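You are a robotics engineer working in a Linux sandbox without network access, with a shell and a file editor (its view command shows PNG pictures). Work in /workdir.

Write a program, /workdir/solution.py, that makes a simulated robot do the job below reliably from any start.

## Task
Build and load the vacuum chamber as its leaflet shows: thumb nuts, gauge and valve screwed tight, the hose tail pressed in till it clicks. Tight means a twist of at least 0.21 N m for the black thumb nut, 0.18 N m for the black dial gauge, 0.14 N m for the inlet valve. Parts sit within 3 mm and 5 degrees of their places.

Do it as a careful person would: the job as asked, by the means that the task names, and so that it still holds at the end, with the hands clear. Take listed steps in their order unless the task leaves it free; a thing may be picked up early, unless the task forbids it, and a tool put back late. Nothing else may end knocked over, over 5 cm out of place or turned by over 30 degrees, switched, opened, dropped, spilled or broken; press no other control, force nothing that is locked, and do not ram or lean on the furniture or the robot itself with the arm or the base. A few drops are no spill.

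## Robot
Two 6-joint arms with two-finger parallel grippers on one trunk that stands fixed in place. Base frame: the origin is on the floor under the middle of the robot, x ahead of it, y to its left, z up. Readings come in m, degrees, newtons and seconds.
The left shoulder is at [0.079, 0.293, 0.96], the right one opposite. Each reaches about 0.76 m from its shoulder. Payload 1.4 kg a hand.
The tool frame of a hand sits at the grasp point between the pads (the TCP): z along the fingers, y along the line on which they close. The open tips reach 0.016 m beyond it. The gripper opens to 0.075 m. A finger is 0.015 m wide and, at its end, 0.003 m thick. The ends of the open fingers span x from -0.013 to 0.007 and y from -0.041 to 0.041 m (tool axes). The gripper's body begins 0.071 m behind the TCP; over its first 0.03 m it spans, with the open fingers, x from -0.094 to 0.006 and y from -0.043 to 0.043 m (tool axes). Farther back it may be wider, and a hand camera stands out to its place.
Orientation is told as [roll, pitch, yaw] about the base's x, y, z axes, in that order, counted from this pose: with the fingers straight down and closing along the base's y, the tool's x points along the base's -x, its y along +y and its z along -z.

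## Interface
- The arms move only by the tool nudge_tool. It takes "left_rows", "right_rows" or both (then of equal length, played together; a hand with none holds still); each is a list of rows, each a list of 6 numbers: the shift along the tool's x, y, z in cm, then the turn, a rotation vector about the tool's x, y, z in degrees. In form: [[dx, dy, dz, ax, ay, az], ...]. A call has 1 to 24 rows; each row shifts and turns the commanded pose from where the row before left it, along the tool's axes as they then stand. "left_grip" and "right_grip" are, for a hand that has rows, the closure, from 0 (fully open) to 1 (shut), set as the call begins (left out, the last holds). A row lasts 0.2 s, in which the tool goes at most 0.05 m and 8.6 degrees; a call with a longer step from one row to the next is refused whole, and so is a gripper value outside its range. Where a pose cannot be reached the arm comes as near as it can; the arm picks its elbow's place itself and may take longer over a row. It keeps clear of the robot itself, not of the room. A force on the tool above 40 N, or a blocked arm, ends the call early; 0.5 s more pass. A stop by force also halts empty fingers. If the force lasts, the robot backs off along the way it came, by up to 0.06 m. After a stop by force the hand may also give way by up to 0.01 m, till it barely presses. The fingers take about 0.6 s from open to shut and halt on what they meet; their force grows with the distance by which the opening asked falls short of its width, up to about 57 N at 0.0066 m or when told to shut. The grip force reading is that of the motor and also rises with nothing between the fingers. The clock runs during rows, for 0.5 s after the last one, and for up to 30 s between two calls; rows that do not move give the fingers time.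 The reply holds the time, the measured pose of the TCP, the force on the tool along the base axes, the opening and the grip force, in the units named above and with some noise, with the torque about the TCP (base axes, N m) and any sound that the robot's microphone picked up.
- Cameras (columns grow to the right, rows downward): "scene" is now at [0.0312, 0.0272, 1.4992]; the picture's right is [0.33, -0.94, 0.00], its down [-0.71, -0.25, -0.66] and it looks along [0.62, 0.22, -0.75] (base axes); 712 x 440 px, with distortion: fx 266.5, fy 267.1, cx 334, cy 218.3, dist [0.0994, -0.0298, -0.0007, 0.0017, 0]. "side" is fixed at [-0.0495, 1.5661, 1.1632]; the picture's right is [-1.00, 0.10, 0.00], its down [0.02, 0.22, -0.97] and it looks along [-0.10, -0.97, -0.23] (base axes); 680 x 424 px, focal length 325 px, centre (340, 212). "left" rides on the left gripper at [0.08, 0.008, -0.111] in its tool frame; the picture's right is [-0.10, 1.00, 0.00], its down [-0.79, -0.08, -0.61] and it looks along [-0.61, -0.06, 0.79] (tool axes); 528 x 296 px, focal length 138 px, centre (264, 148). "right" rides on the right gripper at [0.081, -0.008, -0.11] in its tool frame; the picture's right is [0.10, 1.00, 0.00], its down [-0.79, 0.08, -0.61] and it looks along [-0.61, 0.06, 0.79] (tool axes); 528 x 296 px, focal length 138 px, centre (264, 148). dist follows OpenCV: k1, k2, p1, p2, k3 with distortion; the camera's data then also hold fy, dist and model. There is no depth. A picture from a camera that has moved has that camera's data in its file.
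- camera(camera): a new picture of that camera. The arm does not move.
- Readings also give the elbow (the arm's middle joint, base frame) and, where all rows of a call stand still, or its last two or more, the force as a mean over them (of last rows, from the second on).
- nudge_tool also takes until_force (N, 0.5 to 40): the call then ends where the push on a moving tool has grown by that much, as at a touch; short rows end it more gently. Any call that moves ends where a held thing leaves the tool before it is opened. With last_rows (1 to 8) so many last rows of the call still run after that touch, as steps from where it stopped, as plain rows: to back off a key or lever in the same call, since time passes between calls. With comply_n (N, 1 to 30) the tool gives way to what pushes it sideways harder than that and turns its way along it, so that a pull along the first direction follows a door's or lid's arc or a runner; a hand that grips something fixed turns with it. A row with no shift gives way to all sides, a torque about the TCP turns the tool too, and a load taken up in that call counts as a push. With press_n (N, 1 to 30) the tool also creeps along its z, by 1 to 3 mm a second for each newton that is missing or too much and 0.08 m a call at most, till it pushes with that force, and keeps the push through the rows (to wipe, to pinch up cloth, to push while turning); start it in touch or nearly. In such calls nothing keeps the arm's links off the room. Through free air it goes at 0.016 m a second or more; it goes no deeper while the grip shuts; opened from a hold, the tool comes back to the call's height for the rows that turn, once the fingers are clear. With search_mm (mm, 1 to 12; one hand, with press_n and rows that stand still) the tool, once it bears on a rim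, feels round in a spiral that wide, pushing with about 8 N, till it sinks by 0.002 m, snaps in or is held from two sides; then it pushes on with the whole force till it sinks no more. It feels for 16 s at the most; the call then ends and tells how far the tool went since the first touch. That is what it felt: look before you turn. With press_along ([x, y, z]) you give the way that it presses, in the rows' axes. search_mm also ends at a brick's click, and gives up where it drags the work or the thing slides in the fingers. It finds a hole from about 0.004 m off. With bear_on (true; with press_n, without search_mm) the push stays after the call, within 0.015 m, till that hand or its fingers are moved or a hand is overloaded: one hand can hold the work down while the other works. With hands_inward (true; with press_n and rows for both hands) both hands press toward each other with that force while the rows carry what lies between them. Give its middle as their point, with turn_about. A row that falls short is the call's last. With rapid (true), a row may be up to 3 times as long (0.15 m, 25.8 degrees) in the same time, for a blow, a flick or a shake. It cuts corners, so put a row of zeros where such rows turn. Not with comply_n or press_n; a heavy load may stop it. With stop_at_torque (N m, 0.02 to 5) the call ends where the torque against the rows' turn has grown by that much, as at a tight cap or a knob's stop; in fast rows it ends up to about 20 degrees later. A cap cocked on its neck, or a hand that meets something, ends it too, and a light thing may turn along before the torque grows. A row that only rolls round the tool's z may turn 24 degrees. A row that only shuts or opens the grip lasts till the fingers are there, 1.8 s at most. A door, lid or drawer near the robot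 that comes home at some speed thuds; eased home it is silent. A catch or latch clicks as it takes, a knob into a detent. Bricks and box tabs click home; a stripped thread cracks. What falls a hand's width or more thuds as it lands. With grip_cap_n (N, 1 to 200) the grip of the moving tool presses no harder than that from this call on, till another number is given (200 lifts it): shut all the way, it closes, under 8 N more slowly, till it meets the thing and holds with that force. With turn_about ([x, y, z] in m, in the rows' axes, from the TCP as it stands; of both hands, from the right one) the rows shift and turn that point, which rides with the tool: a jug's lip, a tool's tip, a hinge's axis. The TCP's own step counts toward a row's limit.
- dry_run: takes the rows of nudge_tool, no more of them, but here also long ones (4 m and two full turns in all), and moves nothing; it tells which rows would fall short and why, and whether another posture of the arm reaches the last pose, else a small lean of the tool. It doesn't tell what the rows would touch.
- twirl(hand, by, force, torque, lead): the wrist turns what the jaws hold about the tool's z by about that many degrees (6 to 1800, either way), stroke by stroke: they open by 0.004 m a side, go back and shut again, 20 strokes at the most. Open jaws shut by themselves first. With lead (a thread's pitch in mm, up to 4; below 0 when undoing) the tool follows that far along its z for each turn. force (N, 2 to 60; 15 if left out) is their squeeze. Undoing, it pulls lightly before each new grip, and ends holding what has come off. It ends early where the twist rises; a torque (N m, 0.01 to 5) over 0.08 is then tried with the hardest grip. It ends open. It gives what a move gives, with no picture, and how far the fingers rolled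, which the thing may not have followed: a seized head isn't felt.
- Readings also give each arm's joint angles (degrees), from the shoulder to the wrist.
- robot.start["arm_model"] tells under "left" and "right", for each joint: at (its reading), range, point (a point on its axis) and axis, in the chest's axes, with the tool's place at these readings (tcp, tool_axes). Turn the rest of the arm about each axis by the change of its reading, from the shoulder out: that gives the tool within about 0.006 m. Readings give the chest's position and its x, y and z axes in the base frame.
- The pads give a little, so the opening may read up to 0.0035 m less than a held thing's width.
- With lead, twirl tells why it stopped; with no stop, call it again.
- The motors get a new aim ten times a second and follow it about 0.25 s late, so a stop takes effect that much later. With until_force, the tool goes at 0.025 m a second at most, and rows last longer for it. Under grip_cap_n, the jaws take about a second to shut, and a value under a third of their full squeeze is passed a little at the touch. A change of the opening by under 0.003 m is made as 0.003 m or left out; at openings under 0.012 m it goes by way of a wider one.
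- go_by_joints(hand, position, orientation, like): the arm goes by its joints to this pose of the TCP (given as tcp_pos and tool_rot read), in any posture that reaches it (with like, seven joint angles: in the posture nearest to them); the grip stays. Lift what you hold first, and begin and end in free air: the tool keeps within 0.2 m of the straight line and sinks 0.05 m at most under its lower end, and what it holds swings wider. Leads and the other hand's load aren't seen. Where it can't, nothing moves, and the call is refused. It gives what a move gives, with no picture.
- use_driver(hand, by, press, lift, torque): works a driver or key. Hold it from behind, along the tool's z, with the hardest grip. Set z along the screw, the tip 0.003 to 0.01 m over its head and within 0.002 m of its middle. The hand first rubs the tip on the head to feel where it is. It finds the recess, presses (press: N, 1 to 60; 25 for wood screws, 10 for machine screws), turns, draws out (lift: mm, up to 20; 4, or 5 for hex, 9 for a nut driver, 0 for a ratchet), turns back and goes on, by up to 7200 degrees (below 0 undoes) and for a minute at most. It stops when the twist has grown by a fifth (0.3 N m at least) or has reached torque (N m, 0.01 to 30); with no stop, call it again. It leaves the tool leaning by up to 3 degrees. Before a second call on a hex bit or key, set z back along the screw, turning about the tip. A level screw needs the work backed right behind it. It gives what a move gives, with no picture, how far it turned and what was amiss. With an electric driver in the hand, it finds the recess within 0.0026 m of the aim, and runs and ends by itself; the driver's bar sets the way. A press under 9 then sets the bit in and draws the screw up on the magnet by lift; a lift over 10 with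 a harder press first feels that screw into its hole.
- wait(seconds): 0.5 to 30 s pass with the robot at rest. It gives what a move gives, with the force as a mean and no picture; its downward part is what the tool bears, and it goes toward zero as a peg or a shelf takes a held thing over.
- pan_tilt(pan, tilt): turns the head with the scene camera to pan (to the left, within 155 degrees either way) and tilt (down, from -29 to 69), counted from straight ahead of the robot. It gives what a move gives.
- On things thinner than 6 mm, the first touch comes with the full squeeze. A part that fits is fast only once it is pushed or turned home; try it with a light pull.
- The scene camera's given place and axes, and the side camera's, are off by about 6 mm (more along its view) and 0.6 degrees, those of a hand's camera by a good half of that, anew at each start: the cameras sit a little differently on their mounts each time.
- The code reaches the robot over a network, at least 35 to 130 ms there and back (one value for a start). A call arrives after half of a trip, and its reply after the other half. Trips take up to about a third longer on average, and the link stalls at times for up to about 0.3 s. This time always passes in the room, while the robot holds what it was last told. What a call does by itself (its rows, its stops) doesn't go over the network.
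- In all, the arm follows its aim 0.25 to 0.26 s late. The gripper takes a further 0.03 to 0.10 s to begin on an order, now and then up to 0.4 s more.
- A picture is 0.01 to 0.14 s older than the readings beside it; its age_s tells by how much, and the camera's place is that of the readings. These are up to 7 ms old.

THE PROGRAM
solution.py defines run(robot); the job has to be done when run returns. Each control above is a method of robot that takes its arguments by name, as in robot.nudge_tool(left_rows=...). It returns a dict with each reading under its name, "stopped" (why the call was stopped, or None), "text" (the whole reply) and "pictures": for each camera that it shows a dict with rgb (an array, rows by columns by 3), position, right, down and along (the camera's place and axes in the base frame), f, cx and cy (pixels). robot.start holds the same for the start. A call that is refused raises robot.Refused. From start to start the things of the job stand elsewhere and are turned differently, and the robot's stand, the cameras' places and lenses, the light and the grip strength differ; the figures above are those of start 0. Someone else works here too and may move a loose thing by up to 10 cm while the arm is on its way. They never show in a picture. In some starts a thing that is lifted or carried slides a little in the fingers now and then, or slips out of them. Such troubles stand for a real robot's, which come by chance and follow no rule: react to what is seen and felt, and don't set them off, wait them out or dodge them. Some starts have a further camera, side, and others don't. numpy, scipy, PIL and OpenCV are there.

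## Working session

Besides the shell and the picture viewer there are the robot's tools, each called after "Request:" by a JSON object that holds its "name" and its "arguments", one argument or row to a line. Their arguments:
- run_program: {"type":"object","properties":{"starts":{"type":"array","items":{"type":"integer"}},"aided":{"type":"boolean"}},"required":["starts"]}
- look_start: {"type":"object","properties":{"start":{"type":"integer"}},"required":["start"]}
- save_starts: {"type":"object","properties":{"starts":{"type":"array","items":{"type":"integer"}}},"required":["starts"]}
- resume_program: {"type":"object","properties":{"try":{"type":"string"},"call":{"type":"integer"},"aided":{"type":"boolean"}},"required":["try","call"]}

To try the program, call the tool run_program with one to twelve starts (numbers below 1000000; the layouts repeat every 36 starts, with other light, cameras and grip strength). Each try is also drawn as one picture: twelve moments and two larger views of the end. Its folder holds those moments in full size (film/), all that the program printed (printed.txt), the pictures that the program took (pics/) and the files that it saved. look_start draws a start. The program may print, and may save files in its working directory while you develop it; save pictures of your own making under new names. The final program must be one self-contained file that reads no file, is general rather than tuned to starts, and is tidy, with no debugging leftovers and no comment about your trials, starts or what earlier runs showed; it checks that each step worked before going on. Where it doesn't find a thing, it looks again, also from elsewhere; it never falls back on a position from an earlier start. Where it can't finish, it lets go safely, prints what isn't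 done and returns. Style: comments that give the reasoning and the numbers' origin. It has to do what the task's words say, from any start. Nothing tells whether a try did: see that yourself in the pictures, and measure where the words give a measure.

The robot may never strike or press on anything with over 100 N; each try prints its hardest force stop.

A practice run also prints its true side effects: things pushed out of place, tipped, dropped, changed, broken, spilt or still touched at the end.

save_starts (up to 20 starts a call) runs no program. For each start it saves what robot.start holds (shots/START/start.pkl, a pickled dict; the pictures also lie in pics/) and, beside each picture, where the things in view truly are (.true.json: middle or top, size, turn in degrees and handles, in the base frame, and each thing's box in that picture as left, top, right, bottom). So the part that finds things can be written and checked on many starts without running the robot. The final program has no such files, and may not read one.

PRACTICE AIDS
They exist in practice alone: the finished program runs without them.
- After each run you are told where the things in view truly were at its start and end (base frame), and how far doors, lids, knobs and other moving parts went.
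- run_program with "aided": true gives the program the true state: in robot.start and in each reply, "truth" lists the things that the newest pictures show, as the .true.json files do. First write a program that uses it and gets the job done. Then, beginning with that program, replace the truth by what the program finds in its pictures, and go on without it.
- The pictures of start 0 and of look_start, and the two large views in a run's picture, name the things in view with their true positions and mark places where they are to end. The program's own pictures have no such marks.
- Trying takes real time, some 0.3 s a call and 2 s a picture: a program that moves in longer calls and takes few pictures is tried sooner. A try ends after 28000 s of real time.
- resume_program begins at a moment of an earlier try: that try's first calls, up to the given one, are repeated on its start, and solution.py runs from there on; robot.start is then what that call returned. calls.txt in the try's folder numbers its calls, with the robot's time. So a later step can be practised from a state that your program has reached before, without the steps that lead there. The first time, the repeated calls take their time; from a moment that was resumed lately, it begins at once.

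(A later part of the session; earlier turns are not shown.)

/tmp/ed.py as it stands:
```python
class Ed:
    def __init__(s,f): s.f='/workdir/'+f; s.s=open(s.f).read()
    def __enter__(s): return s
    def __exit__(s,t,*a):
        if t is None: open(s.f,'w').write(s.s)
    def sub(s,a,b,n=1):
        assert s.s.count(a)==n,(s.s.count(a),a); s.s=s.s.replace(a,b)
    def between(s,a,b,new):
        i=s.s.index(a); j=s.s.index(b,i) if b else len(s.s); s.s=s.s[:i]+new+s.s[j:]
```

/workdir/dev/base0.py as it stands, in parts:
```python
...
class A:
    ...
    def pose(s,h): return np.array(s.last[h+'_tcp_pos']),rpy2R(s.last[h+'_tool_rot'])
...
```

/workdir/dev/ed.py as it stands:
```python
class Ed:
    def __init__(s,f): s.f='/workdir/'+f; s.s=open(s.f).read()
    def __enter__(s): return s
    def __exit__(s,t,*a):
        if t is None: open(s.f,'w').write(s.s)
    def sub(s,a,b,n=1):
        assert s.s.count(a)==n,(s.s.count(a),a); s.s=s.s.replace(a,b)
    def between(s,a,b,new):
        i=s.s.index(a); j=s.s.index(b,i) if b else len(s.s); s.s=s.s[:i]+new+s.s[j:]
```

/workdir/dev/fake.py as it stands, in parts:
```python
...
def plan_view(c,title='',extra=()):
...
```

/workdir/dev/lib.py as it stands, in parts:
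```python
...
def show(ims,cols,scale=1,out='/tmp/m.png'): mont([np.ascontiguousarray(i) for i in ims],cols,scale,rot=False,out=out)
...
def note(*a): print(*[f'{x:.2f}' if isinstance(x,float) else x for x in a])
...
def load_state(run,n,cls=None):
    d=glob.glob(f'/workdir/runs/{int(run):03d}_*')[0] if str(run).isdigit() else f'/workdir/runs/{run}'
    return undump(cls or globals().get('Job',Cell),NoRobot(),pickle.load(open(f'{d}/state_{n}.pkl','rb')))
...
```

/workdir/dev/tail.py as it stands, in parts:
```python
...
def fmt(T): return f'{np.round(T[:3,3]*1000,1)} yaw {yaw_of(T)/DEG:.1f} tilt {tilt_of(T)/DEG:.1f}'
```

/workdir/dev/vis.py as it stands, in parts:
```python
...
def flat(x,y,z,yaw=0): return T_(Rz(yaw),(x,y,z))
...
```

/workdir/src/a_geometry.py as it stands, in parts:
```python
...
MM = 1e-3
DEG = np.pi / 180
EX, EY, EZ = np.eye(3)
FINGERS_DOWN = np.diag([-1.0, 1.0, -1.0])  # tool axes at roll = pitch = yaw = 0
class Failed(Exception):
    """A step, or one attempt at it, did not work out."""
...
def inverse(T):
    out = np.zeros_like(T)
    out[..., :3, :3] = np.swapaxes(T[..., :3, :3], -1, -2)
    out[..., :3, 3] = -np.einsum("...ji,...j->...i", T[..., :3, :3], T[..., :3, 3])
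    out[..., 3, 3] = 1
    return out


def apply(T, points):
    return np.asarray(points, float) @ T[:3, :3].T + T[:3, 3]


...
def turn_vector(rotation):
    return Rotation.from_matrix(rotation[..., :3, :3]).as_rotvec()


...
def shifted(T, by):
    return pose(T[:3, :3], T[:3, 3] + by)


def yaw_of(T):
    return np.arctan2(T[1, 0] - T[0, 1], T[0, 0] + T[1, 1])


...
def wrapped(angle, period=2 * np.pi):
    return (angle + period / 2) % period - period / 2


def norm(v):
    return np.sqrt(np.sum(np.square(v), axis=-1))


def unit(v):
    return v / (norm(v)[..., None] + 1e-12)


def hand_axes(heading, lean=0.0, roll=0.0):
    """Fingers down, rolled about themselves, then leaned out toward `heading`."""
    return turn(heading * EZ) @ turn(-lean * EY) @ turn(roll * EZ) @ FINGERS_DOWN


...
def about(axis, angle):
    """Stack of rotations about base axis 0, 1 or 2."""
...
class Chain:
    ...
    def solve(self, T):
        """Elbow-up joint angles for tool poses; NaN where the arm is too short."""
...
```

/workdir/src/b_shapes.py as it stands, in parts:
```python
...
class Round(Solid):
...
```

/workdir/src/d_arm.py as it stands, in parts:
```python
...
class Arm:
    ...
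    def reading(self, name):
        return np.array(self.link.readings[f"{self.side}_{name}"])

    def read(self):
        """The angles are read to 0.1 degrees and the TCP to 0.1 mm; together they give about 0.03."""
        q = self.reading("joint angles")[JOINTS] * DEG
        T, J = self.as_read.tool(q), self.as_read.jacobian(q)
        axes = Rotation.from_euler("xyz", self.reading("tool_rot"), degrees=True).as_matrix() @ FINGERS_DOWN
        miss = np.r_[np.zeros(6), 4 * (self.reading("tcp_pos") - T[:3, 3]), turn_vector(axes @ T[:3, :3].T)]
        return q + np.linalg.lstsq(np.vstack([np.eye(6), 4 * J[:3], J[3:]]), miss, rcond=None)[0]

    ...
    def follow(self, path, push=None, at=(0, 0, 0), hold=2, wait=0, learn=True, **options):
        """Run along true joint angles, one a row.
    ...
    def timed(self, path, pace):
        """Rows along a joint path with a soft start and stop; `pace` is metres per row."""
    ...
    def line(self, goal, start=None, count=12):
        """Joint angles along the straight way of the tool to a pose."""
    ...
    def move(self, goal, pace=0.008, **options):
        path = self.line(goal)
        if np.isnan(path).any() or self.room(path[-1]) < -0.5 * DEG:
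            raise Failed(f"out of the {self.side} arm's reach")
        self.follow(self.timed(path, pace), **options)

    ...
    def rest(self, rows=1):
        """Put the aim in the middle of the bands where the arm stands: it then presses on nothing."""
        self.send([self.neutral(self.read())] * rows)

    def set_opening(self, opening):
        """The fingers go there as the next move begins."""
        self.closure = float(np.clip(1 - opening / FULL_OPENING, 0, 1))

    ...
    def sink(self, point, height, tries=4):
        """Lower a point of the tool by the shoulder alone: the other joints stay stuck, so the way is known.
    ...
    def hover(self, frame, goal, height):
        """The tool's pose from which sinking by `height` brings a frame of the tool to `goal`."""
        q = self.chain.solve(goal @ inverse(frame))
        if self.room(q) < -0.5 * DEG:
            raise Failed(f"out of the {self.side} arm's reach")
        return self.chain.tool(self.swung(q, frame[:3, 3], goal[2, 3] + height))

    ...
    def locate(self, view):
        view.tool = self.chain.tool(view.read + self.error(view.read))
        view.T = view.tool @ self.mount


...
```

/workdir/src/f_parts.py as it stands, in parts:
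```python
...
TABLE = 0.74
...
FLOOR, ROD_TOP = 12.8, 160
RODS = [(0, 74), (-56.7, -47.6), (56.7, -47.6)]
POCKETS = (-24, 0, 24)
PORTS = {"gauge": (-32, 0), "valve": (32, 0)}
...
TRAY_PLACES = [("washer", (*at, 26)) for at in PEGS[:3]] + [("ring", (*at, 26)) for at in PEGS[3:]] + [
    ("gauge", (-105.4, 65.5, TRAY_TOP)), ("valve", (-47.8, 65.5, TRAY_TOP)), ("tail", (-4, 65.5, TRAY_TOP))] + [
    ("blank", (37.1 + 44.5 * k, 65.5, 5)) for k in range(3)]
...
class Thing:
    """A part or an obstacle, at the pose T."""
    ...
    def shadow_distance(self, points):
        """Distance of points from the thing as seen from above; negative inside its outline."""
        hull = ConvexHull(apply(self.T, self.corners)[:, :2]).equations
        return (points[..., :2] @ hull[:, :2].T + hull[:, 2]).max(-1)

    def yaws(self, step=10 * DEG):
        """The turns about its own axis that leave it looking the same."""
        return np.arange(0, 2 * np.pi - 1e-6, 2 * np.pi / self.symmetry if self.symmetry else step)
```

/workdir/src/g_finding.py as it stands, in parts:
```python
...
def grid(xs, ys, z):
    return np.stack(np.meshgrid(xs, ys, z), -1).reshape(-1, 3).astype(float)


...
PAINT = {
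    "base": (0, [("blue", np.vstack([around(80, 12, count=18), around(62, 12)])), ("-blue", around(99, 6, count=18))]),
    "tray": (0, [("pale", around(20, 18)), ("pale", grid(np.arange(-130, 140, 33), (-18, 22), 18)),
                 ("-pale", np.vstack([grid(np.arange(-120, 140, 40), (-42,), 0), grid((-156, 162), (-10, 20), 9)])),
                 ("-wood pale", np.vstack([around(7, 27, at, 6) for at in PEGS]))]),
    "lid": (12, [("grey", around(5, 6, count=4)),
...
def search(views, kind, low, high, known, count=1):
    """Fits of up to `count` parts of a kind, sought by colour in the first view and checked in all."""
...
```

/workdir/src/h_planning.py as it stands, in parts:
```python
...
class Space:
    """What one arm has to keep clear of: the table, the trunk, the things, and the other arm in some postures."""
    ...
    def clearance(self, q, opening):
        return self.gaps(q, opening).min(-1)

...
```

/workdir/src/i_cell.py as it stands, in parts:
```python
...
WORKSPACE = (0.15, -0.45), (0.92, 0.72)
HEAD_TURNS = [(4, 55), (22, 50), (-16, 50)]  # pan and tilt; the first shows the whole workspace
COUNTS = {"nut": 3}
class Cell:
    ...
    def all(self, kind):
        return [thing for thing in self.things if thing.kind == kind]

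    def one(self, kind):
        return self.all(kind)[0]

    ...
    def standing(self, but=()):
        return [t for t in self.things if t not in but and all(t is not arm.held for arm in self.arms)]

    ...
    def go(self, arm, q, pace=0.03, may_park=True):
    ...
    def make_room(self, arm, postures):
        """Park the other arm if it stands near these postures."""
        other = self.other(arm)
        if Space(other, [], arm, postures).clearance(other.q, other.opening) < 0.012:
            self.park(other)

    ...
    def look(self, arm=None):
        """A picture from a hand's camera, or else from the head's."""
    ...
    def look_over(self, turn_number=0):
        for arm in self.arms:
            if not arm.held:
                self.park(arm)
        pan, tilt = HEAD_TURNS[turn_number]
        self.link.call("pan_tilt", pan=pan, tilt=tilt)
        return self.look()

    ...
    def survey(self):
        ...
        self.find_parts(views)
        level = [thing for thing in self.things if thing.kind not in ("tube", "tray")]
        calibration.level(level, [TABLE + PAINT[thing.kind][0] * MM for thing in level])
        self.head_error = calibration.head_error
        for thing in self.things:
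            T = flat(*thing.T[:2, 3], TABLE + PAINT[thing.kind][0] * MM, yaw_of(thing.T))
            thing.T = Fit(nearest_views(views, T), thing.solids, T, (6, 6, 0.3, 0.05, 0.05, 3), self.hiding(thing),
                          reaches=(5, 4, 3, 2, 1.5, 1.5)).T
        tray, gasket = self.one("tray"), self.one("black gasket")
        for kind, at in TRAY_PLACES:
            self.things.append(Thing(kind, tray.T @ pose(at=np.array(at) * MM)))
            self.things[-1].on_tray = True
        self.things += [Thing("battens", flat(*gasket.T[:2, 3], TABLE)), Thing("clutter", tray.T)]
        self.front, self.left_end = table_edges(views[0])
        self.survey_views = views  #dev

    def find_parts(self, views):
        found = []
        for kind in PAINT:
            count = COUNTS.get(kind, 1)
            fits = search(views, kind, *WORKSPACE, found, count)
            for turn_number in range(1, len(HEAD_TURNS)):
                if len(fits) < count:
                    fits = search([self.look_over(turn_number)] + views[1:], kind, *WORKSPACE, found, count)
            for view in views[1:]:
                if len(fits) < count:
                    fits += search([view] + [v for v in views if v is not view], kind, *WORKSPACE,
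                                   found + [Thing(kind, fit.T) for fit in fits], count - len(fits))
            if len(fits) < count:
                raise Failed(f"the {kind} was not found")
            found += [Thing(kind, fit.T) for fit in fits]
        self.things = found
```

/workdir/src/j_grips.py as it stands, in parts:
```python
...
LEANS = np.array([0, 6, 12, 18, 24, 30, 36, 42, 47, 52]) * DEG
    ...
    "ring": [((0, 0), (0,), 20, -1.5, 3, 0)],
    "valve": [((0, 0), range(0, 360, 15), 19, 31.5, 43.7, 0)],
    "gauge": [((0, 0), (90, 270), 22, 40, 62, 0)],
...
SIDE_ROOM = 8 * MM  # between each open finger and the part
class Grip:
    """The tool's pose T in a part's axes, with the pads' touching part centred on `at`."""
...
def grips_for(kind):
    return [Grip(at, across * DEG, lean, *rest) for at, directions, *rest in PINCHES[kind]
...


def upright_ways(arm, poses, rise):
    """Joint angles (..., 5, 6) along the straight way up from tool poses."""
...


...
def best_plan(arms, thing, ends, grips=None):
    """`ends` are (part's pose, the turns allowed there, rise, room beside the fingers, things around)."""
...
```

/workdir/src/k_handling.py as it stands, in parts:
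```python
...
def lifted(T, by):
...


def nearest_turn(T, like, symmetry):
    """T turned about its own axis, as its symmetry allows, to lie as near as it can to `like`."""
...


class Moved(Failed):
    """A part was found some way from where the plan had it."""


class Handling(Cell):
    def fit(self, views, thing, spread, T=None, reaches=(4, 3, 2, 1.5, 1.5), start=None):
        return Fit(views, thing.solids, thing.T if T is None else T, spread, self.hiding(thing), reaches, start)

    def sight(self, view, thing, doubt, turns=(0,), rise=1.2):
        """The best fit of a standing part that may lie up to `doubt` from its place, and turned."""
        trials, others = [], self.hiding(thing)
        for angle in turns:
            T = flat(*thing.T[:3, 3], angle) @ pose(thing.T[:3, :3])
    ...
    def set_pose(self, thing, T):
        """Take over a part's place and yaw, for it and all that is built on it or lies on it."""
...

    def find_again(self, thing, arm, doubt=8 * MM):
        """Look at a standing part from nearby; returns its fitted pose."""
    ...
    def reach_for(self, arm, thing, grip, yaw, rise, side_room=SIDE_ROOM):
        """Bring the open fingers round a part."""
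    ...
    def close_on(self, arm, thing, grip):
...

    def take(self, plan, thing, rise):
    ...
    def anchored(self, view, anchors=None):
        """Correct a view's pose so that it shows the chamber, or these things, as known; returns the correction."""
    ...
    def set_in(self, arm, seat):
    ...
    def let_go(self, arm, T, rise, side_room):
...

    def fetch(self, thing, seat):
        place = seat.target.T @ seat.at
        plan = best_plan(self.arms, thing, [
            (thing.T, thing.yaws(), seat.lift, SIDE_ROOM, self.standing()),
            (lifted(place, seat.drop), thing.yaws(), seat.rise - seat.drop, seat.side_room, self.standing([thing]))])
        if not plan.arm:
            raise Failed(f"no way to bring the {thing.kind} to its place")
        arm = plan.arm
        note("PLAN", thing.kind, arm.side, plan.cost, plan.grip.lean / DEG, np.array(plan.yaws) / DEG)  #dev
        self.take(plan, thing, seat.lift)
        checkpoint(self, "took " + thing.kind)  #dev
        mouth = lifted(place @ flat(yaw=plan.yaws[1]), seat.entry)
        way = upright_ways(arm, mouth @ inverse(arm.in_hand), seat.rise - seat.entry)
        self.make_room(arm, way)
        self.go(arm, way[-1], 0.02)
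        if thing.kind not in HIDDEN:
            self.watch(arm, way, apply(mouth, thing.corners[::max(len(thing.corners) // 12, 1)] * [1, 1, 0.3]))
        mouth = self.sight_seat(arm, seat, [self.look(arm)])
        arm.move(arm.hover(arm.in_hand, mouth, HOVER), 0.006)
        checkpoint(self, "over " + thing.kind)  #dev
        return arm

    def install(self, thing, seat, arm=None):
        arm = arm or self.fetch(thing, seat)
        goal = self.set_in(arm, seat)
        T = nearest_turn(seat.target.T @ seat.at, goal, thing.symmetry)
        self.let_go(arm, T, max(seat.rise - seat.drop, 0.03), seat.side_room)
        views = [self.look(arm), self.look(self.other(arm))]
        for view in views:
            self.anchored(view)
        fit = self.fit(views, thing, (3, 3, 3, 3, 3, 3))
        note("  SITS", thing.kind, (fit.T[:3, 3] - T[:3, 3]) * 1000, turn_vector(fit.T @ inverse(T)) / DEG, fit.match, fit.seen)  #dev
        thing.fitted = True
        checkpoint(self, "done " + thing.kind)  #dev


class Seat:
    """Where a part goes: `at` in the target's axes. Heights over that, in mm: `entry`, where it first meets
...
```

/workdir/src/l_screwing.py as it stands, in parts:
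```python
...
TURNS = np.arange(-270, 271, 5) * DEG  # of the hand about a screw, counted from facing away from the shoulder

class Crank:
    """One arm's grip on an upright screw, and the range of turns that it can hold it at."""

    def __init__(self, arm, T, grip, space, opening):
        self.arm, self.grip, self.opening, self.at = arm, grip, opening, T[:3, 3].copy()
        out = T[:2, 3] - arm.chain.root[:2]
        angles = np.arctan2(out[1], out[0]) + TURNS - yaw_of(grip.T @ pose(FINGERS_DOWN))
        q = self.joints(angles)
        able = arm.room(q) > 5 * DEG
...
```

View /tmp/m.png

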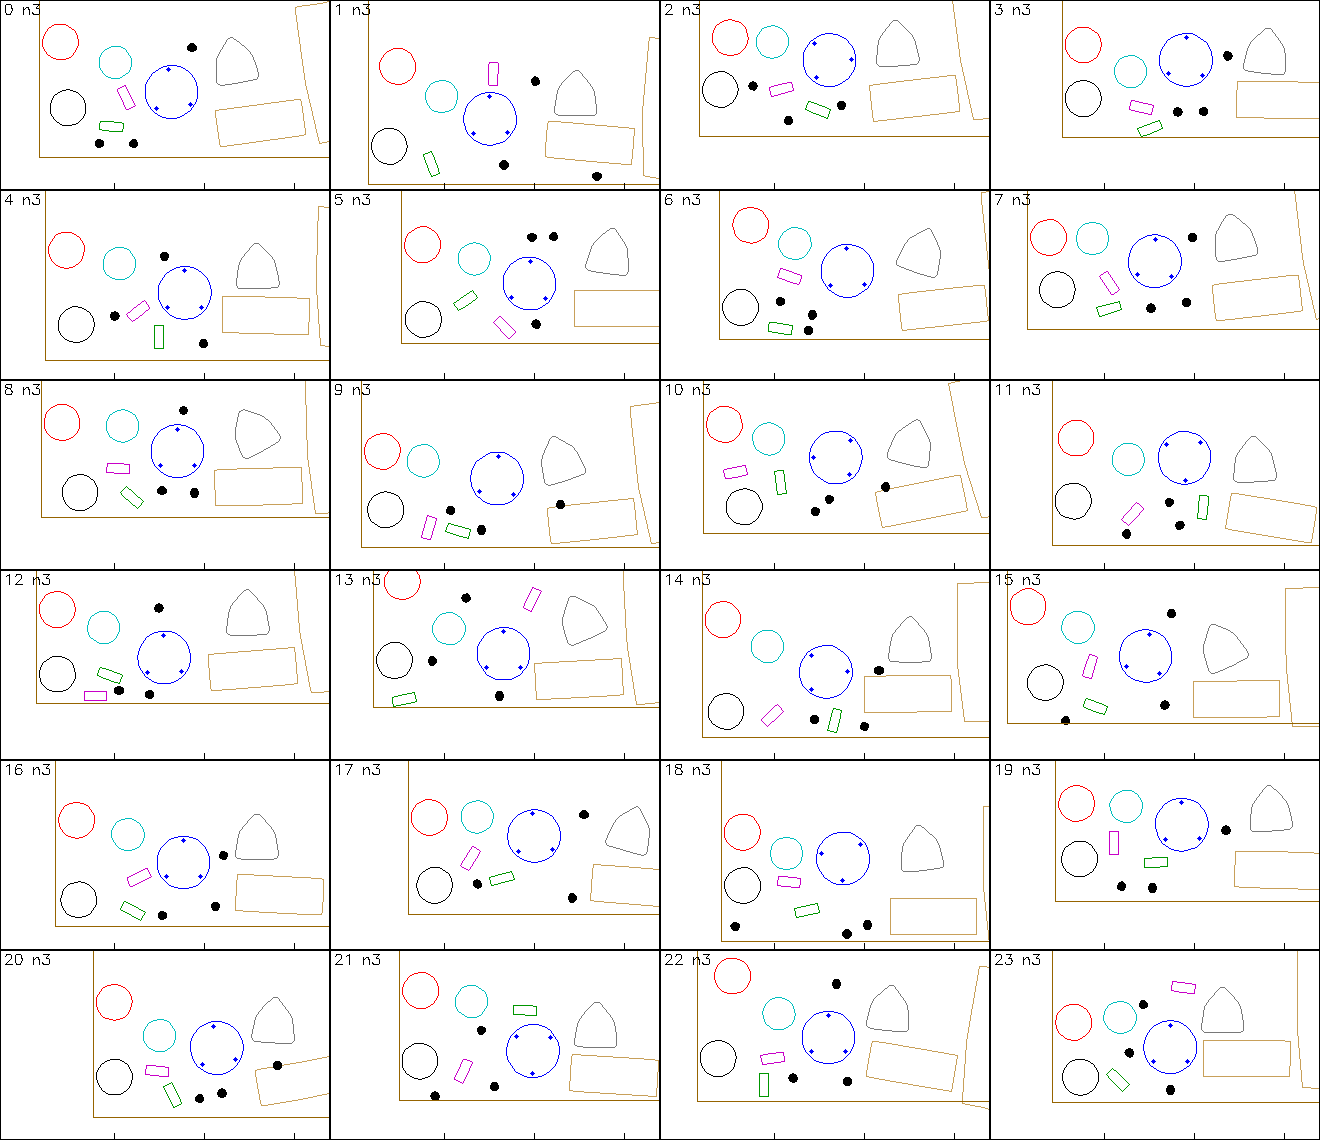

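```bash
cd /workdir && git init -q 2>/dev/null; cat > .gitignore <<'E'
runs/
shots/
start*/
__pycache__/
E
git add -A >/dev/null 2>&1; git -c user.name=a -c user.email=a@b commit -qm "before job" ; git log --oneline | head -2
mv src/l_screwing.py src/m_screwing.py
cat > src/l_arranging.py <<'E'


# ---------------------------------------------------------------------------
# Arranging the table. The arms can circle a screw only within about 0.52 m of their
# shoulders, so the base is drawn near first, and parts in its way are set aside.
# ---------------------------------------------------------------------------

BASE_RADIUS = 88 * MM
BOTHER = {"nut": 1.0, "cradle": 1.0, "sinker": 1.0, "tube": 3.0}  # of setting a part aside; the rest stay put
LIFT = 25 * MM
ALL_ROUND = np.arange(0, 360, 15) * DEG


def segment_distance(points, start, ends):
    """The least level distance of any of the points from each way from `start` to one of `ends`."""
    ways, points = (ends - start)[:, None, :2], (points - start)[:, :2]
    share = np.clip(np.sum(points * ways, -1) / (np.sum(ways * ways, -1) + 1e-12), 0, 1)
    return norm(points - share[..., None] * ways).min(1)


def reach_to(arm, points):
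    return norm(points[..., :2] - arm.chain.root[:2])


class Arranging(Handling):
    def free_spots(self, thing, arms, reserved):
        """Places on the table for a part, roomy and handy for these arms, best first."""
        size = norm(thing.corners[:, :2]).max()
        spots = grid(np.arange(self.front + size + 0.01, 0.68, 0.01), np.arange(-0.3, self.left_end - size, 0.01), TABLE)
        room = np.min([t.shadow_distance(spots) - 0.2 * t.bounds[1][2]
                       for t in self.standing([thing]) + reserved], 0) - size
        cost = (0.02 / np.clip(room, 1e-6, 0.05)) ** 2 + norm(spots - thing.T[:3, 3]) / 0.25
        cost += np.max([(np.abs(reach_to(arm, spots) - 0.38) / 0.17) ** 3 for arm in arms], 0)
        while cost.min() < 12:
            spot = spots[cost.argmin()]
            yield flat(*spot)
            cost[norm(spots - spot) < 0.04] = np.inf

    def put_down(self, arm, T):
        way = upright_ways(arm, T @ inverse(arm.in_hand), LIFT)
        self.make_room(arm, way)
        self.go(arm, way[-1], 0.02)
        arm.move(arm.hover(arm.in_hand, T, 10 * MM))
        arm.sink(arm.in_hand[:3, 3], T[2, 3] + 3 * MM)
        arm.sink(arm.in_hand[:3, 3], T[2, 3] - 4 * MM, 0)
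        there = arm.tool @ arm.in_hand
        self.let_go(arm, flat(*there[:2, 3], T[2, 3], yaw_of(there)), LIFT + 10 * MM, SIDE_ROOM)

    def set_aside(self, thing, reserved=(), for_both=False):
        """Move a loose part to a handy place; `for_both` arms, or for the one that takes it."""
        here = (thing.T, thing.yaws(), LIFT, SIDE_ROOM, self.standing())
        arm = best_plan(self.arms, thing, [here]).arm
        if not arm:
            raise Failed(f"neither hand can take the {thing.kind}")
        for spot in itertools.islice(self.free_spots(thing, self.arms if for_both else [arm], list(reserved)), 6):
            plan = best_plan([arm], thing, [here, (spot, ALL_ROUND, LIFT, SIDE_ROOM, self.standing([thing]))])
            if plan.arm:
                note("ASIDE", thing.kind, arm.side, plan.cost, plan.grip.lean / DEG, fmt(thing.T), fmt(spot))  #dev
                self.take(plan, thing, LIFT)
                return self.put_down(arm, spot @ flat(yaw=plan.yaws[1]))
        raise Failed(f"no free place for the {thing.kind}")

    def gap_to_base(self, thing, sites):
        """How near the base comes to a thing on its way to each site."""
        return segment_distance(apply(thing.T, thing.corners), self.one("base").T[:3, 3], sites) - BASE_RADIUS

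    def choose_site(self):
        base = self.one("base")
        start = base.T[:3, 3]
        sites = np.vstack([start, grid(np.arange(self.front + 0.095, 0.6, 0.01), np.arange(-0.02, 0.22, 0.01), TABLE)])
        rods = sites[:, None] - start + apply(base.T, np.insert(RODS, 2, 0, axis=1) * MM)
        left, right = (reach_to(arm, rods) for arm in self.arms)
        # One arm has to circle each rod; the right one has to reach the middle with the tray's parts.
        cost = (np.maximum(np.minimum(left, right).max(1) - 0.47, 0) / 0.035) ** 2
        cost += (np.maximum(right.mean(1) - 0.53, 0) / 0.045) ** 2
        drag = 1 + norm(sites - start) / 0.15
        for thing in self.standing([base]):
            gap = self.gap_to_base(thing, sites)
            drag[gap < min(12 * MM, gap[0] - 1 * MM)] += BOTHER.get(thing.kind, np.inf)
        return sites[np.argmin(cost + np.r_[0, drag[1:]])]

    def clear_way(self, site):
        """Set aside what lies in the base's way, and what would be hard to take once the chamber stands at the site."""
        base = self.one("base")
        reserved = [Thing("base", shifted(base.T, share * (site - base.T[:3, 3]))) for share in (0.25, 0.5, 0.75, 1)]
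        chamber = Thing("chamber", flat(*site), [Round(80, (0, ROD_TOP))])
        for thing in sorted((t for t in self.things if t.kind in BOTHER), key=lambda t: t.T[0, 3]):
            gap = self.gap_to_base(thing, np.array([base.T[:3, 3], site]))
            now, then = (best_plan(self.arms, thing, [(thing.T, thing.yaws(), LIFT, SIDE_ROOM, around_it)]).cost
                         for around_it in (self.standing(), self.standing([base]) + [reserved[-1], chamber]))
            if gap[1] < min(12 * MM, gap[0] - 1 * MM) or then > now + 3:
                self.persist(thing, lambda: self.set_aside(thing, reserved))

    def drag_base(self, site):
        """Slide the base by the wall of its spigot; it is too heavy to lift, and moves at about 15 N."""
        base, side_room, rise = self.one("base"), 5 * MM, 40 * MM
        way = site - base.T[:3, 3]
        goal, grips = shifted(base.T, way), grips_for("base")
        for grip in grips:  # a pull that misses the middle twists the grip
            grip.cost += norm(np.cross(unit(way), base.T[:3, :3] @ grip.T[:3, 3] * [1, 1, 0])) / 0.025
        plan = best_plan(self.arms, base, [(base.T, [0], rise, side_room, self.standing()),
                                           (goal, [0], rise, side_room, self.standing([base]) + [Thing("base", goal)])], grips)
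        if not plan.arm:
            raise Failed("no way to draw the base near")
        note("DRAG", plan.arm.side, plan.cost, plan.grip.lean / DEG, way * 1000, base.T[:3, :3] @ plan.grip.T[:3, 3] * 1000)  #dev
        self.reach_for(plan.arm, base, plan.grip, 0, rise, side_room)
        self.close_on(plan.arm, base, plan.grip)
        try:
            self.pull(plan.arm, base, site - base.T[:3, 3])
        finally:
            plan.arm.rest(3)
            plan.arm.grip(plan.grip.width + 2 * side_room)
            plan.arm.rise(rise)
        self.find_again(base, plan.arm)

    def pull(self, arm, thing, way):
        """Go `way` in short stretches; the force is raised while the hand lags, and eased while it leads."""
        start, in_hand = arm.tool, inverse(arm.tool) @ thing.T
        middle, count = apply(in_hand, 20 * MM * EZ), int(norm(way) / 0.015) + 1
        last, push = np.zeros(6), np.r_[13 * unit(way), 0, 0, 0]
        for k in range(count):
            here, there = (shifted(start, way * share / count) for share in (k, k + 1))
            arm.follow(arm.timed(arm.line(there, here), 0.004), push=[last, push], at=middle)
            self.set_pose(thing, arm.tool @ in_hand)
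            lag, twist = apply(there, middle) - apply(arm.tool, middle), turn_vector(there @ inverse(arm.tool))[2]
            note("    pull", push, lag * 1000, twist / DEG, arm.opening * 1000)  #dev
            last, push = push, push + np.r_[250 * lag[:2], 0, 0, 0, 5 * twist]
            if norm(push[:2]) > 28 or arm.opening < 1 * MM:
                raise Failed(f"the {thing.kind} does not follow the hand")

    def measure_base(self):
        """Fit the base anew from both hands: all that follows is measured against it."""
        base, views = self.one("base"), []
        for arm in self.arms:
            out = unit((base.T[:3, 3] - arm.chain.root) * [1, 1, 0])
            axes = hand_axes(np.arctan2(out[1], out[0]), 35 * DEG)
            q = arm.chain.solve(pose(axes, base.T[:3, 3] - 0.07 * out + 0.21 * EZ))
            if arm.room(q) > 2 * DEG:
                self.make_room(arm, q[None])
                self.go(arm, q)
                views.append(self.look(arm))
        fit = self.fit(views, base, (6, 6, 1, 0.3, 0.3, 3), reaches=(5, 4, 3, 2, 1.5, 1.5))
        note("BASE", fmt(base.T), fmt(fit.T), fit.match)  #dev
        if fit.match < 0.35:
            raise Failed("the base is not where it was")
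        self.set_pose(base, fit.T)

    def bring_base_near(self):
        for _ in range(3):
            site = self.choose_site()
            note("SITE", site)  #dev
            self.clear_way(site)
            if norm(site - self.one("base").T[:3, 3]) < 1 * MM:
                break
            self.drag_base(site)
        self.measure_base()
E
python - <<'E'
exec(open('dev/ed.py').read())
with Ed('src/i_cell.py') as e:
    e.sub("""        tray, gasket = self.one("tray"), self.one("black gasket")
        for kind, at in TRAY_PLACES:
            self.things.append(Thing(kind, tray.T @ pose(at=np.array(at) * MM)))
            self.things[-1].on_tray = True
        self.things += [Thing("battens", flat(*gasket.T[:2, 3], TABLE)), Thing("clutter", tray.T)]
""","""        tray, gasket = self.one("tray"), self.one("black gasket")
        self.things += [*tray_parts(tray), Thing("battens", flat(*gasket.T[:2, 3], TABLE)), Thing("clutter", tray.T)]
""")
    e.between("    def find_parts(self, views):",None,'''    def find_parts(self, views):
        found = []
        for kind in PAINT:
            count = COUNTS.get(kind, 1)
            known = found + [part for tray in found if tray.kind == "tray" for part in tray_parts(tray)]
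            fits = search(views, kind, *WORKSPACE, known, count)
            for turn_number in range(1, len(HEAD_TURNS)):
                if len(fits) < count:
                    fits = search([self.look_over(turn_number)] + views[1:], kind, *WORKSPACE, known, count)
            for view in views[1:]:
                if len(fits) < count:
                    fits += search([view] + [v for v in views if v is not view], kind, *WORKSPACE,
                                   known + [Thing(kind, fit.T) for fit in fits], count - len(fits))
            if len(fits) < count:
                raise Failed(f"the {kind} was not found")
            found += [Thing(kind, fit.T) for fit in fits]
        self.things = found
''')
with Ed('src/f_parts.py') as e:
    e.s+='''

def tray_parts(tray):
    parts = [Thing(kind, tray.T @ pose(at=np.array(at) * MM)) for kind, at in TRAY_PLACES]
    for part in parts:
        part.on_tray = True
    return parts
'''
E
```

```text
bash: git: command not found
bash: git: command not found
```

```bash
cd /workdir && rm .gitignore; python - <<'E'
exec(open('dev/ed.py').read())
with Ed('src/m_screwing.py') as e:
    e.between("class Crank:",None,'''class Thread:
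    """How a kind of part is screwed: the twist that makes it tight (N m), pitch and way from where the thread
    takes it to its seat (mm), its pinch, the opening to swing back with (mm), the squeeze to turn with (N),
    and the turn after which its faces repeat (degrees; 0 for round)."""

    def __init__(self, tight, pitch, way, pinch, opening, squeeze, faces=0):
        self.tight, self.pinch, self.squeeze, self.faces = tight, pinch, squeeze, faces * DEG
        self.pitch, self.way, self.opening = pitch * MM, way * MM, opening * MM


THREADS = {"nut": Thread(0.21, 1.25, 7.3, (30, 4, 15), 46, 12),
           "valve": Thread(0.14, 1.3, 5, (19, 32, 43.7), 36, 14),
           "gauge": Thread(0.18, 1.3, 5, (22, 36, 52), 74, 20, 90)}
BEAR_DOWN = [np.r_[-1.5 * EZ, 0, 0, 0]] * 2


class Crank:
    """One arm's grip on an upright screw, and the range of turns that it can hold it at."""

    def __init__(self, arm, at, grip, space, opening):
        self.arm, self.grip, self.at, self.lead = arm, grip, at.copy(), np.zeros(3)
        out = at[:2] - arm.chain.root[:2]
        angles = np.arctan2(out[1], out[0]) + TURNS - yaw_of(grip.T @ pose(FINGERS_DOWN))
        q = np.stack([self.joints(angles), self.joints(angles, LIFT * EZ)])
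        able = arm.room(q).min(0) > 5 * DEG
        able[able] = space.clearance(q[0, able], opening) > 2 * MM
        runs = [list(run) for good, run in itertools.groupby(range(len(angles)), lambda k: able[k]) if good]
        run = max(runs, key=lambda run: len(run) - 0.01 * abs(TURNS[run].mean()), default=[0])
        self.low, self.high = angles[run[0]], angles[run[-1]]
        self.span = self.high - self.low

    def joints(self, angles, shift=0.0):
        poses = np.tile(np.eye(4), (len(angles), 1, 1))
        poses[:, :3, :3], poses[:, :3, 3] = about(2, np.asarray(angles)), self.at + shift
        return self.arm.chain.solve(poses @ self.grip.T)

    @property
    def angle(self):
        middle = (self.low + self.high) / 2
        return middle + wrapped(yaw_of(self.arm.tool @ inverse(self.grip.T)) - middle)

    @property
    def point(self):
        return inverse(self.grip.T)[:3, 3]

    @property
    def off_axis(self):
        return apply(self.arm.tool, self.point) - self.at

    def swing(self, to, shift, step=7.5 * DEG, **options):
        """Circle the axis to an angle, `step` a row, and end `shift` from it."""
        count = int(abs(to - self.angle) / step) + 3
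        speed = np.minimum(np.minimum(np.arange(count) + 1, count - np.arange(count)), 2.0)
        share = np.cumsum(speed) / speed.sum()
        path = self.joints(self.angle + share * (to - self.angle), self.off_axis + np.outer(share, shift - self.off_axis))
        if np.isnan(path).any():
            raise Failed(f"out of the {self.arm.side} arm's reach")
        self.arm.follow(path, at=self.point, **options)

    def swing_back(self, to):
        """With open fingers. Each swing ends off the axis by much the same, so the next one is led by that."""
        self.swing(to, self.lead, wait=2)
        self.lead = np.clip(self.lead - 0.6 * self.off_axis, -5 * MM, 5 * MM)


class Screwing(Arranging):
    def best_crank(self, thing):
        thread, things = THREADS[thing.kind], self.standing([thing])
        cranks = [Crank(arm, thing.T[:3, 3], Grip((0, 0), 90 * DEG, lean, *thread.pinch), Space(arm, things), thread.opening)
                  for arm in self.arms for lean in LEANS[1:]]
        crank = max(cranks, key=lambda crank: min(crank.span, 200 * DEG) - abs(crank.grip.lean - 20 * DEG))
        if crank.span < max(thread.faces, 25 * DEG):
            raise Failed(f"neither hand can turn the {thing.kind}")
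        return crank

    def start_angle(self, crank, thing):
        """The farthest back that the fingers can take a screw."""
        faces = THREADS[thing.kind].faces
        return crank.high - ((crank.high - yaw_of(thing.T)) % faces if faces else 0)

    def take_up(self, thing):
        """Bring the open fingers of the better hand round a screw."""
        crank, thread = self.best_crank(thing), THREADS[thing.kind]
        arm, angles = crank.arm, np.linspace(crank.low, crank.high, 7)
        note("CRANK", thing.kind, arm.side, crank.span / DEG, crank.grip.lean / DEG)  #dev
        self.make_room(arm, np.vstack([crank.joints(angles), crank.joints(angles, LIFT * EZ)]))
        arm.set_opening(thread.opening)
        self.go(arm, crank.joints([self.start_angle(crank, thing)], LIFT * EZ)[0])
        view = self.look(arm)
        correction = self.anchored(view)
        fit = self.fit([view], thing, (0.5, 0.5, 2, 0.5, 0.5, 5))
        note("  screw", (fit.T[:3, 3] - thing.T[:3, 3]) * 1000, turn_vector(fit.T @ inverse(thing.T)) / DEG, fit.match, fit.seen)  #dev
        if fit.match < 0.25:
            raise Failed(f"the {thing.kind} is not on its thread")
        thing.T = flat(*thing.T[:3, 3], yaw_of(fit.T))
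        crank.at = apply(inverse(correction), thing.T[:3, 3])
        crank.swing(self.start_angle(crank, thing), np.zeros(3))
        return crank

    def leave(self, crank, thing):
        crank.arm.rest()
        crank.arm.grip(THREADS[thing.kind].opening)
        crank.arm.rise(LIFT)

    def turn_by(self, crank, thing, angle, squeeze=None, **options):
        """Turn a screw in, after closing on it with `squeeze`; returns the twist read at the end."""
        start, sink = crank.angle, THREADS[thing.kind].pitch * angle / (2 * np.pi)
        sink = min(sink, thing.T[2, 3] - thing.seat_height)
        if squeeze:
            crank.arm.set_opening(0)
            options.update(wait=6, grip_cap_n=squeeze)
        try:
            crank.swing(start - angle, crank.off_axis * [1, 1, 0] - sink * EZ, push=BEAR_DOWN, **options)
        finally:
            thing.T = lifted(thing.T, -sink) @ flat(yaw=crank.angle - start)
            crank.at[2] -= sink
        if crank.arm.opening < crank.grip.width - 5 * MM:
            raise Failed(f"the fingers are not on the {thing.kind}")
        return crank.arm.reading("moment")[2]

    def wind_back(self, crank, thing):
        crank.arm.rest()
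        crank.arm.set_opening(THREADS[thing.kind].opening)
        crank.swing_back(self.start_angle(crank, thing))
''')
with Ed('src/k_handling.py') as e:
    e.between('class Moved(Failed):','class Handling(Cell):','')
    e.between('    def fetch(self, thing, seat):','        arm = plan.arm\n        note("PLAN"','''    def plan_for(self, thing, seat):
        place = lifted(seat.target.T @ seat.at, seat.drop)
        return best_plan(self.arms, thing, [
            (thing.T, thing.yaws(), seat.lift, SIDE_ROOM, self.standing()),
            (place, seat.yaws(thing), seat.rise - seat.drop, seat.side_room, self.standing([thing]))])

    def fetch(self, plan, thing, seat):
        place = seat.target.T @ seat.at
''')
    e.between('    def install(self, thing, seat, arm=None):','        self.let_go(arm, T,','''    def put_in(self, arm, thing, seat):
        goal = self.set_in(arm, seat)
        T = nearest_turn(seat.target.T @ seat.at, arm.tool @ arm.in_hand, thing.symmetry if seat.lever else 0)
''')
    e.s+='''
    def yaws(self, thing):
        return thing.yaws() if self.lever else np.arange(0, 360, 10) * DEG
'''
with Ed('src/j_grips.py') as e:
    e.sub('"valve": [((0, 0), range(0, 360, 15), 19, 31.5, 43.7, 0)]','"valve": [((0, 0), range(0, 360, 20), 19, 31.5, 43.7, 0)]')
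open('src/n_job.py','w').write('''

# ---------------------------------------------------------------------------
# The job, in the leaflet's order.
# ---------------------------------------------------------------------------

class Job(Screwing):
    def rod(self, at):
        return Thing("rod", self.one("base").T @ pose(at=np.r_[at, ROD_TOP] * MM))

    def port(self, kind):
        return Thing("port", self.one("lid").T @ pose(at=np.r_[PORTS[kind], 16] * MM))

    def loose(self, kind):
        return next(thing for thing in self.all(kind) if not thing.fitted)

    def seats(self):
        """Each part's kind and seat. A seat is made when its turn has come, on what has been built by then."""
        base = self.one("base")
        yield "black gasket", Seat(base, (0, 0, FLOOR), entry=13.6, rise=160, play=2, drop=15.5)
        yield "cradle", Seat(base, (0, 0, FLOOR), entry=8, rise=40, play=1, lever=35)
        for x in POCKETS:
            yield "blank", Seat(self.one("cradle"), (x, 0, 4), entry=16, rise=100, play=0.55, lever=10, lift=25)
        yield "sinker", Seat(base, (0, 0, 90.8), entry=6, rise=30, play=1, lever=30)
        yield "tube", Seat(base, (0, 0, 16.8), entry=9.5, rise=155, play=2.2)
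        yield "red gasket", Seat(self.one("tube"), (0, 0, 104), entry=6, rise=50, play=1)
        yield "lid", Seat(base, (0, 0, 131), entry=29, rise=45, play=0.5, lever=74)
        for at in RODS:
            yield "washer", Seat(self.rod(at), (0, 0, -23), entry=23, rise=45, play=0.45, drop=4.5, lift=20)
        for at in RODS:
            yield "nut", Seat(self.rod(at), (0, 0, -21), entry=21, rise=45, play=0.45, drop=11)
        for kind in PORTS:
            yield "ring", Seat(self.port(kind), (0, 0, -1.3), entry=3.3, rise=30, play=1, drop=3.3, lift=20)
        for kind in ("valve", "gauge"):
            yield kind, Seat(self.port(kind), (0, 0, 1.7), entry=12, rise=35, play=0.5, drop=6, lift=25)
        yield "tail", Seat(self.one("valve"), (0, 0, 43.7), entry=12, rise=35, play=0.5, drop=5, lift=25)

    def persist(self, thing, action, attempts=4):
        """Do something with a part; after a mishap, put things right and try again."""
        for left in reversed(range(attempts)):
            try:
                return action()
            except Failed as failure:
                note("FAILED", failure)  #dev
                if not left:
                    raise
                self.recover(thing)

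    def recover(self, thing):
        for arm in self.arms:
            if arm.held and arm.opening > max(1 * MM, arm.grasp.width - 5 * MM):
                arm.rest()
                arm.rise(0.04)
                return self.put_down(arm, nearest_turn(next(self.free_spots(thing, [arm], [])), arm.tool @ arm.in_hand, 0))
            arm.held = None
            arm.rest()
            arm.grip(max(arm.opening + 8 * MM, 20 * MM))
        self.locate(thing)

    def install(self, thing, seat):
        plan = self.plan_for(thing, seat)
        if not plan.arm and not thing.on_tray:
            self.set_aside(thing, for_both=True)
            plan = self.plan_for(thing, seat)
        if not plan.arm:
            raise Failed(f"no way to bring the {thing.kind} to its place")
        self.put_in(self.fetch(plan, thing, seat), thing, seat)
''')
E
cat > dev/dry.py <<'E'
exec(open('/workdir/dev/fake.py').read())
import time
class Dry(Job):
    out=None
    def persist(s,t,a):
        try: a()
        except Failed as e: s.out.append(f'!!{e}')
    def take(s,plan,t,rise): s.cur=t; s.out.append(f'aside {t.kind[:4]} {plan.arm.side[0]}{plan.cost:.1f}')
    def put_down(s,arm,T): s.cur.T=T
    def reach_for(s,arm,t,g,*a): s.out.append(f'drag {arm.side[0]} lean{g.lean/DEG:.0f} c{g.cost:.1f}')
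    def close_on(s,*a): pass
    def pull(s,arm,t,way): t.T=shifted(t.T,way); s.out.append(f'{np.round(t.T[:2,3],2)}')
    def find_again(s,*a): pass
    def measure_base(s): pass
    def fetch(s,plan,t,seat): s.out.append(f'{t.kind[:3]}{plan.arm.side[0].upper()}{plan.cost:.0f}'); return plan.arm
    def put_in(s,arm,t,seat):
        t.T=seat.target.T@seat.at; t.fitted=True; t.on_tray=False
        if t.kind in THREADS: k=s.best_crank(t); s.out[-1]+=f'({k.arm.side[0]}{k.span/DEG:.0f})'
for n in ('rest','grip','rise'): setattr(Arm,n,lambda *a,**k:None)
def note(*a): pass
ims=[]
for s in map(int,sys.argv[2:]):
    c=load_state('fake',s,Dry); c.out=[]; t0=time.time()
    for n in c.all('nut'):
        if c.one('tray').shadow_distance(n.T[:3,3])<.005: n.T=next(c.free_spots(n,c.arms[:1],[]))
    c.persist(None,c.bring_base_near); ims.append(plan_view(c,str(s)))
    for kind,seat in c.seats():
        t=c.loose(kind); c.persist(t,lambda:c.install(t,seat))
        if not t.fitted: t.T=seat.target.T@seat.at; t.fitted=True
    print(s,' '.join(c.out),f'{time.time()-t0:.0f}s',flush=True)
show(ims,4,out=sys.argv[1])
E
(OMP_NUM_THREADS=1 python dev/dry.py /tmp/a.png $(seq 0 11) > /tmp/a.txt 2>&1 &  OMP_NUM_THREADS=1 python dev/dry.py /tmp/b.png $(seq 12 23) > /tmp/b.txt 2>&1; wait); cat /tmp/a.txt /tmp/b.txt
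```

```text
0 drag l lean47 c2.1 [0.42 0.1 ] blaL2 craL3 blaR2 blaR3 blaR6 sinL1 tubL1 redL1 lidR1 wasL1 wasL1 wasR1 nutL1(l160) nutL1(l210) nutL1(l220) rinL1 rinR1 valL1(l160) gauR2(l200) taiR1 12s
1 blaL2 !!neither hand can take the cradle blaR4 !!no way to bring the blank to its place blaR7 sinL2 tubL1 redL1 lidL1 wasL1 wasL1 wasL1 nutL1(l190) nutL1(l210) nutL0(l220) rinL1 rinL1 valL1(l230) gauL1(l210) taiL1 10s
2 aside sink l0.9 aside nut l0.4 drag l lean47 c2.2 [0.46 0.09] blaL2 craL3 blaR2 blaR7 blaR4 sinL1 tubL1 redL1 aside lid r3.0 !!no way to bring the lid to its place wasL1 wasL1 wasR1 nutL1(l150) nutL1(l160) nutL0(l220) rinR1 rinR1 valR1(l170) gauR3(l140) taiR1 10s
3 aside sink l0.7 aside nut l0.4 !!no free place for the cradle drag r lean52 c1.7 [0.46 0.09] aside crad l3.9 blaL2 craR3 blaR2 blaR7 blaR5 sinL1 tubL1 redL1 lidR1 wasL1 wasR1 wasR1 nutL1(l140) nutR1(l220) nutL1(l200) rinR1 rinR1 valR1(l150) gauR3(l160) taiR1 12s
4 drag l lean47 c1.4 [0.42 0.04] blaL2 craL3 blaR2 blaR1 blaR2 sinR2 tubL1 redL1 lidR1 wasL1 wasL1 wasR1 nutL1(l150) nutR2(l220) nutL1(r210) rinR1 rinR1 valR1(l150) gauR1(l160) taiR1 14s
5 aside nut r0.5 drag l lean47 c1.4 [ 0.41 -0.02] blaL2 craR16 blaR1 blaR1 blaR2 sinL1 tubL1 redL1 lidR1 wasR1 wasR1 wasR1 nutR1(r140) nutL2(l220) nutR1(r220) rinR1 rinR1 valR1(r170) gauR1(l150) taiR1 12s
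6 drag r lean47 c2.0 [0.42 0.06] blaL2 craL4 blaR2 blaR1 blaR3 sinL1 tubL1 redL1 lidR1 wasL1 wasR1 wasR1 nutL2(l150) nutL1(l210) nutL1(l200) rinR1 rinR1 valR1(l150) gauR2(l200) taiR1 12s
7 aside nut l0.5 aside nut l0.3 drag l lean36 c1.6 [0.45 0.11] blaL2 craL3 blaR2 blaR7 blaR5 sinL1 tubL1 redL1 lidR2 wasL1 wasL1 wasR1 nutL1(l150) nutR2(l220) nutL0(l210) rinR2 rinR1 valR1(l150) gauR3(l160) taiR1 12s
8 aside nut l0.5 aside nut l0.5 drag l lean36 c2.0 [0.46 0.1 ] aside nut l17.3 blaL2 craL4 blaR2 blaR7 blaR5 sinL1 tubL1 redL1 lidR2 wasL1 wasL1 wasR1 nutL1(l140) nutL0(l220) nutL1(l200) rinL1 rinR1 valR1(l150) gauR2(l160) taiR1 10s
9 aside nut r0.6 drag l lean47 c1.4 [0.42 0.1 ] blaL2 craL5 blaR2 blaR2 blaR6 sinL1 tubL1 redL1 lidR1 wasL1 wasL1 wasL1 nutL1(l160) !!neither hand can take the nut nutL1(l220) rinL1 rinR1 valL1(l170) gauR2(l200) taiL1 14s
10 aside nut l0.7 aside nut l0.5 drag r lean47 c2.2 [0.42 0.11] blaL2 craL3 blaR5 blaR4 blaR2 sinL0 tubL1 redL1 lidR2 wasL1 wasL1 wasL1 nutL1(l220) nutR4(l220) nutL1(l160) rinR1 rinR1 valL1(l160) gauR1(l200) taiL1 14s
11 aside sink l0.7 aside nut r0.4 drag l lean12 c1.6 [ 0.44 -0.02] blaL2 craL3 blaR2 blaR1 blaR2 sinL1 tubL1 redL1 lidR2 wasL1 wasR1 wasL1 nutR1(r220) nutR1(r160) nutR1(l150) rinR1 rinR1 valR1(l140) gauR1(r150) taiR1 14s
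12 aside nut l0.9 drag l lean47 c1.5 [0.47 0.11] blaL2 craL4 blaR3 !!no way to bring the blank to its place blaR6 sinL1 tubL1 redL1 lidR1 wasL1 wasL1 wasR1 nutL1(l140) nutL1(l220) nutL0(l210) rinL1 rinR1 valR1(l140) gauR3(l150) taiR1 12s
13 aside nut l0.6 drag l lean47 c2.1 [0.46 0.11] blaL2 !!neither hand can take the cradle blaR2 blaR9 blaR5 sinL1 tubL1 !!neither hand can take the red gasket lidR2 wasL1 wasL1 wasR1 nutL2(l140) nutL1(l220) nutL0(l210) rinL1 rinR1 valL1(l150) gauR3(l160) taiL1 10s
14 aside sink l0.6 aside nut r0.7 drag l lean47 c1.8 [0.42 0.1 ] blaL2 craL3 blaR2 blaR2 blaR5 sinL1 tubL1 redL1 lidR3 wasL1 wasL1 wasL1 nutL1(l200) nutL0(l220) nutL2(l210) rinL1 rinR1 valL1(l200) gauR2(l160) taiL1 14s
15 aside nut r0.4 drag l lean36 c1.0 [0.41 0.11] blaL2 craL3 blaR1 blaR1 blaR3 sinL1 tubL1 redL2 lidR1 wasL1 wasL1 wasL1 nutR1(l190) nutL1(l210) nutL1(l220) rinL1 rinR1 valL1(l230) gauR2(l210) taiL1 11s
16 aside nut r0.4 drag r lean47 c1.8 [0.4  0.08] blaL2 craL3 blaR2 blaR1 blaR3 sinL1 tubL1 redL1 lidR1 wasL1 wasL1 wasR1 nutL1(l160) nutL1(l210) nutR0(l220) rinR2 rinR1 valR1(l170) gauR2(l200) taiR1 14s
17 aside sink l0.5 drag r lean47 c1.3 [0.4  0.07] blaL2 craL3 blaR2 blaR1 blaR3 sinL1 tubL1 redL1 lidR1 wasL1 wasR1 wasR1 nutL1(l160) nutL0(l210) nutR1(l220) rinR1 rinR1 valR1(l160) gauR2(l200) taiR1 11s
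18 drag r lean47 c2.4 [0.41 0.02] blaL2 aside crad l2.8 !!no way to bring the cradle to its place blaR2 blaR1 blaR2 sinR1 tubL1 redL0 lidR1 wasL1 wasL1 wasL1 nutL1(r160) nutL1(l210) nutL1(l220) rinL1 rinR2 valL1(l160) gauR1(l150) taiL1 13s
19 aside nut l0.6 aside sink l1.3 drag l lean47 c2.5 [0.45 0.1 ] blaL2 craL3 blaR2 blaR7 blaR5 sinL1 tubL1 redL1 lidR1 wasL1 wasR1 wasR1 nutR1(l150) nutL1(l220) nutL1(l210) rinR2 rinR1 valR1(l150) gauR3(l170) taiR1 10s
20 aside nut r0.4 aside nut l0.6 drag l lean47 c2.4 [ 0.37 -0.02] blaL2 craL3 blaR2 blaR1 blaR2 sinR1 tubL1 redL1 lidR1 wasL1 wasR1 wasR1 nutR1(r160) nutR0(l220) nutL3(r210) rinR1 rinR1 valR1(r200) gauR1(l170) taiR1 17s
21 drag l lean12 c0.9 [0.41 0.  ] blaL2 craL3 blaR1 blaR1 blaR2 sinL2 tubL1 redL1 lidR2 wasL1 wasR1 wasR1 nutL1(l220) nutR1(r160) nutL0(l160) rinR1 rinR1 valR1(l160) gauR1(r150) taiR1 10s
22 aside nut r0.4 drag l lean47 c1.8 [0.41 0.1 ] blaL2 craL4 blaR2 blaR2 blaR5 sinL1 tubL1 redL2 lidR1 wasL1 wasL1 wasR1 nutL1(l160) nutL2(l210) nutL0(l220) rinL1 rinR1 valR1(l170) gauR2(l200) taiR1 11s
23 aside nut r0.4 drag r lean36 c1.6 [0.42 0.1 ] blaL2 !!neither hand can take the cradle blaR2 blaR2 blaR5 sinL1 tubL1 redL0 lidR1 wasL1 wasL1 wasR1 nutL1(l160) nutL0(l210) nutL1(l220) rinR1 rinR1 valR1(l160) gauR2(l200) taiR1 12s
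```

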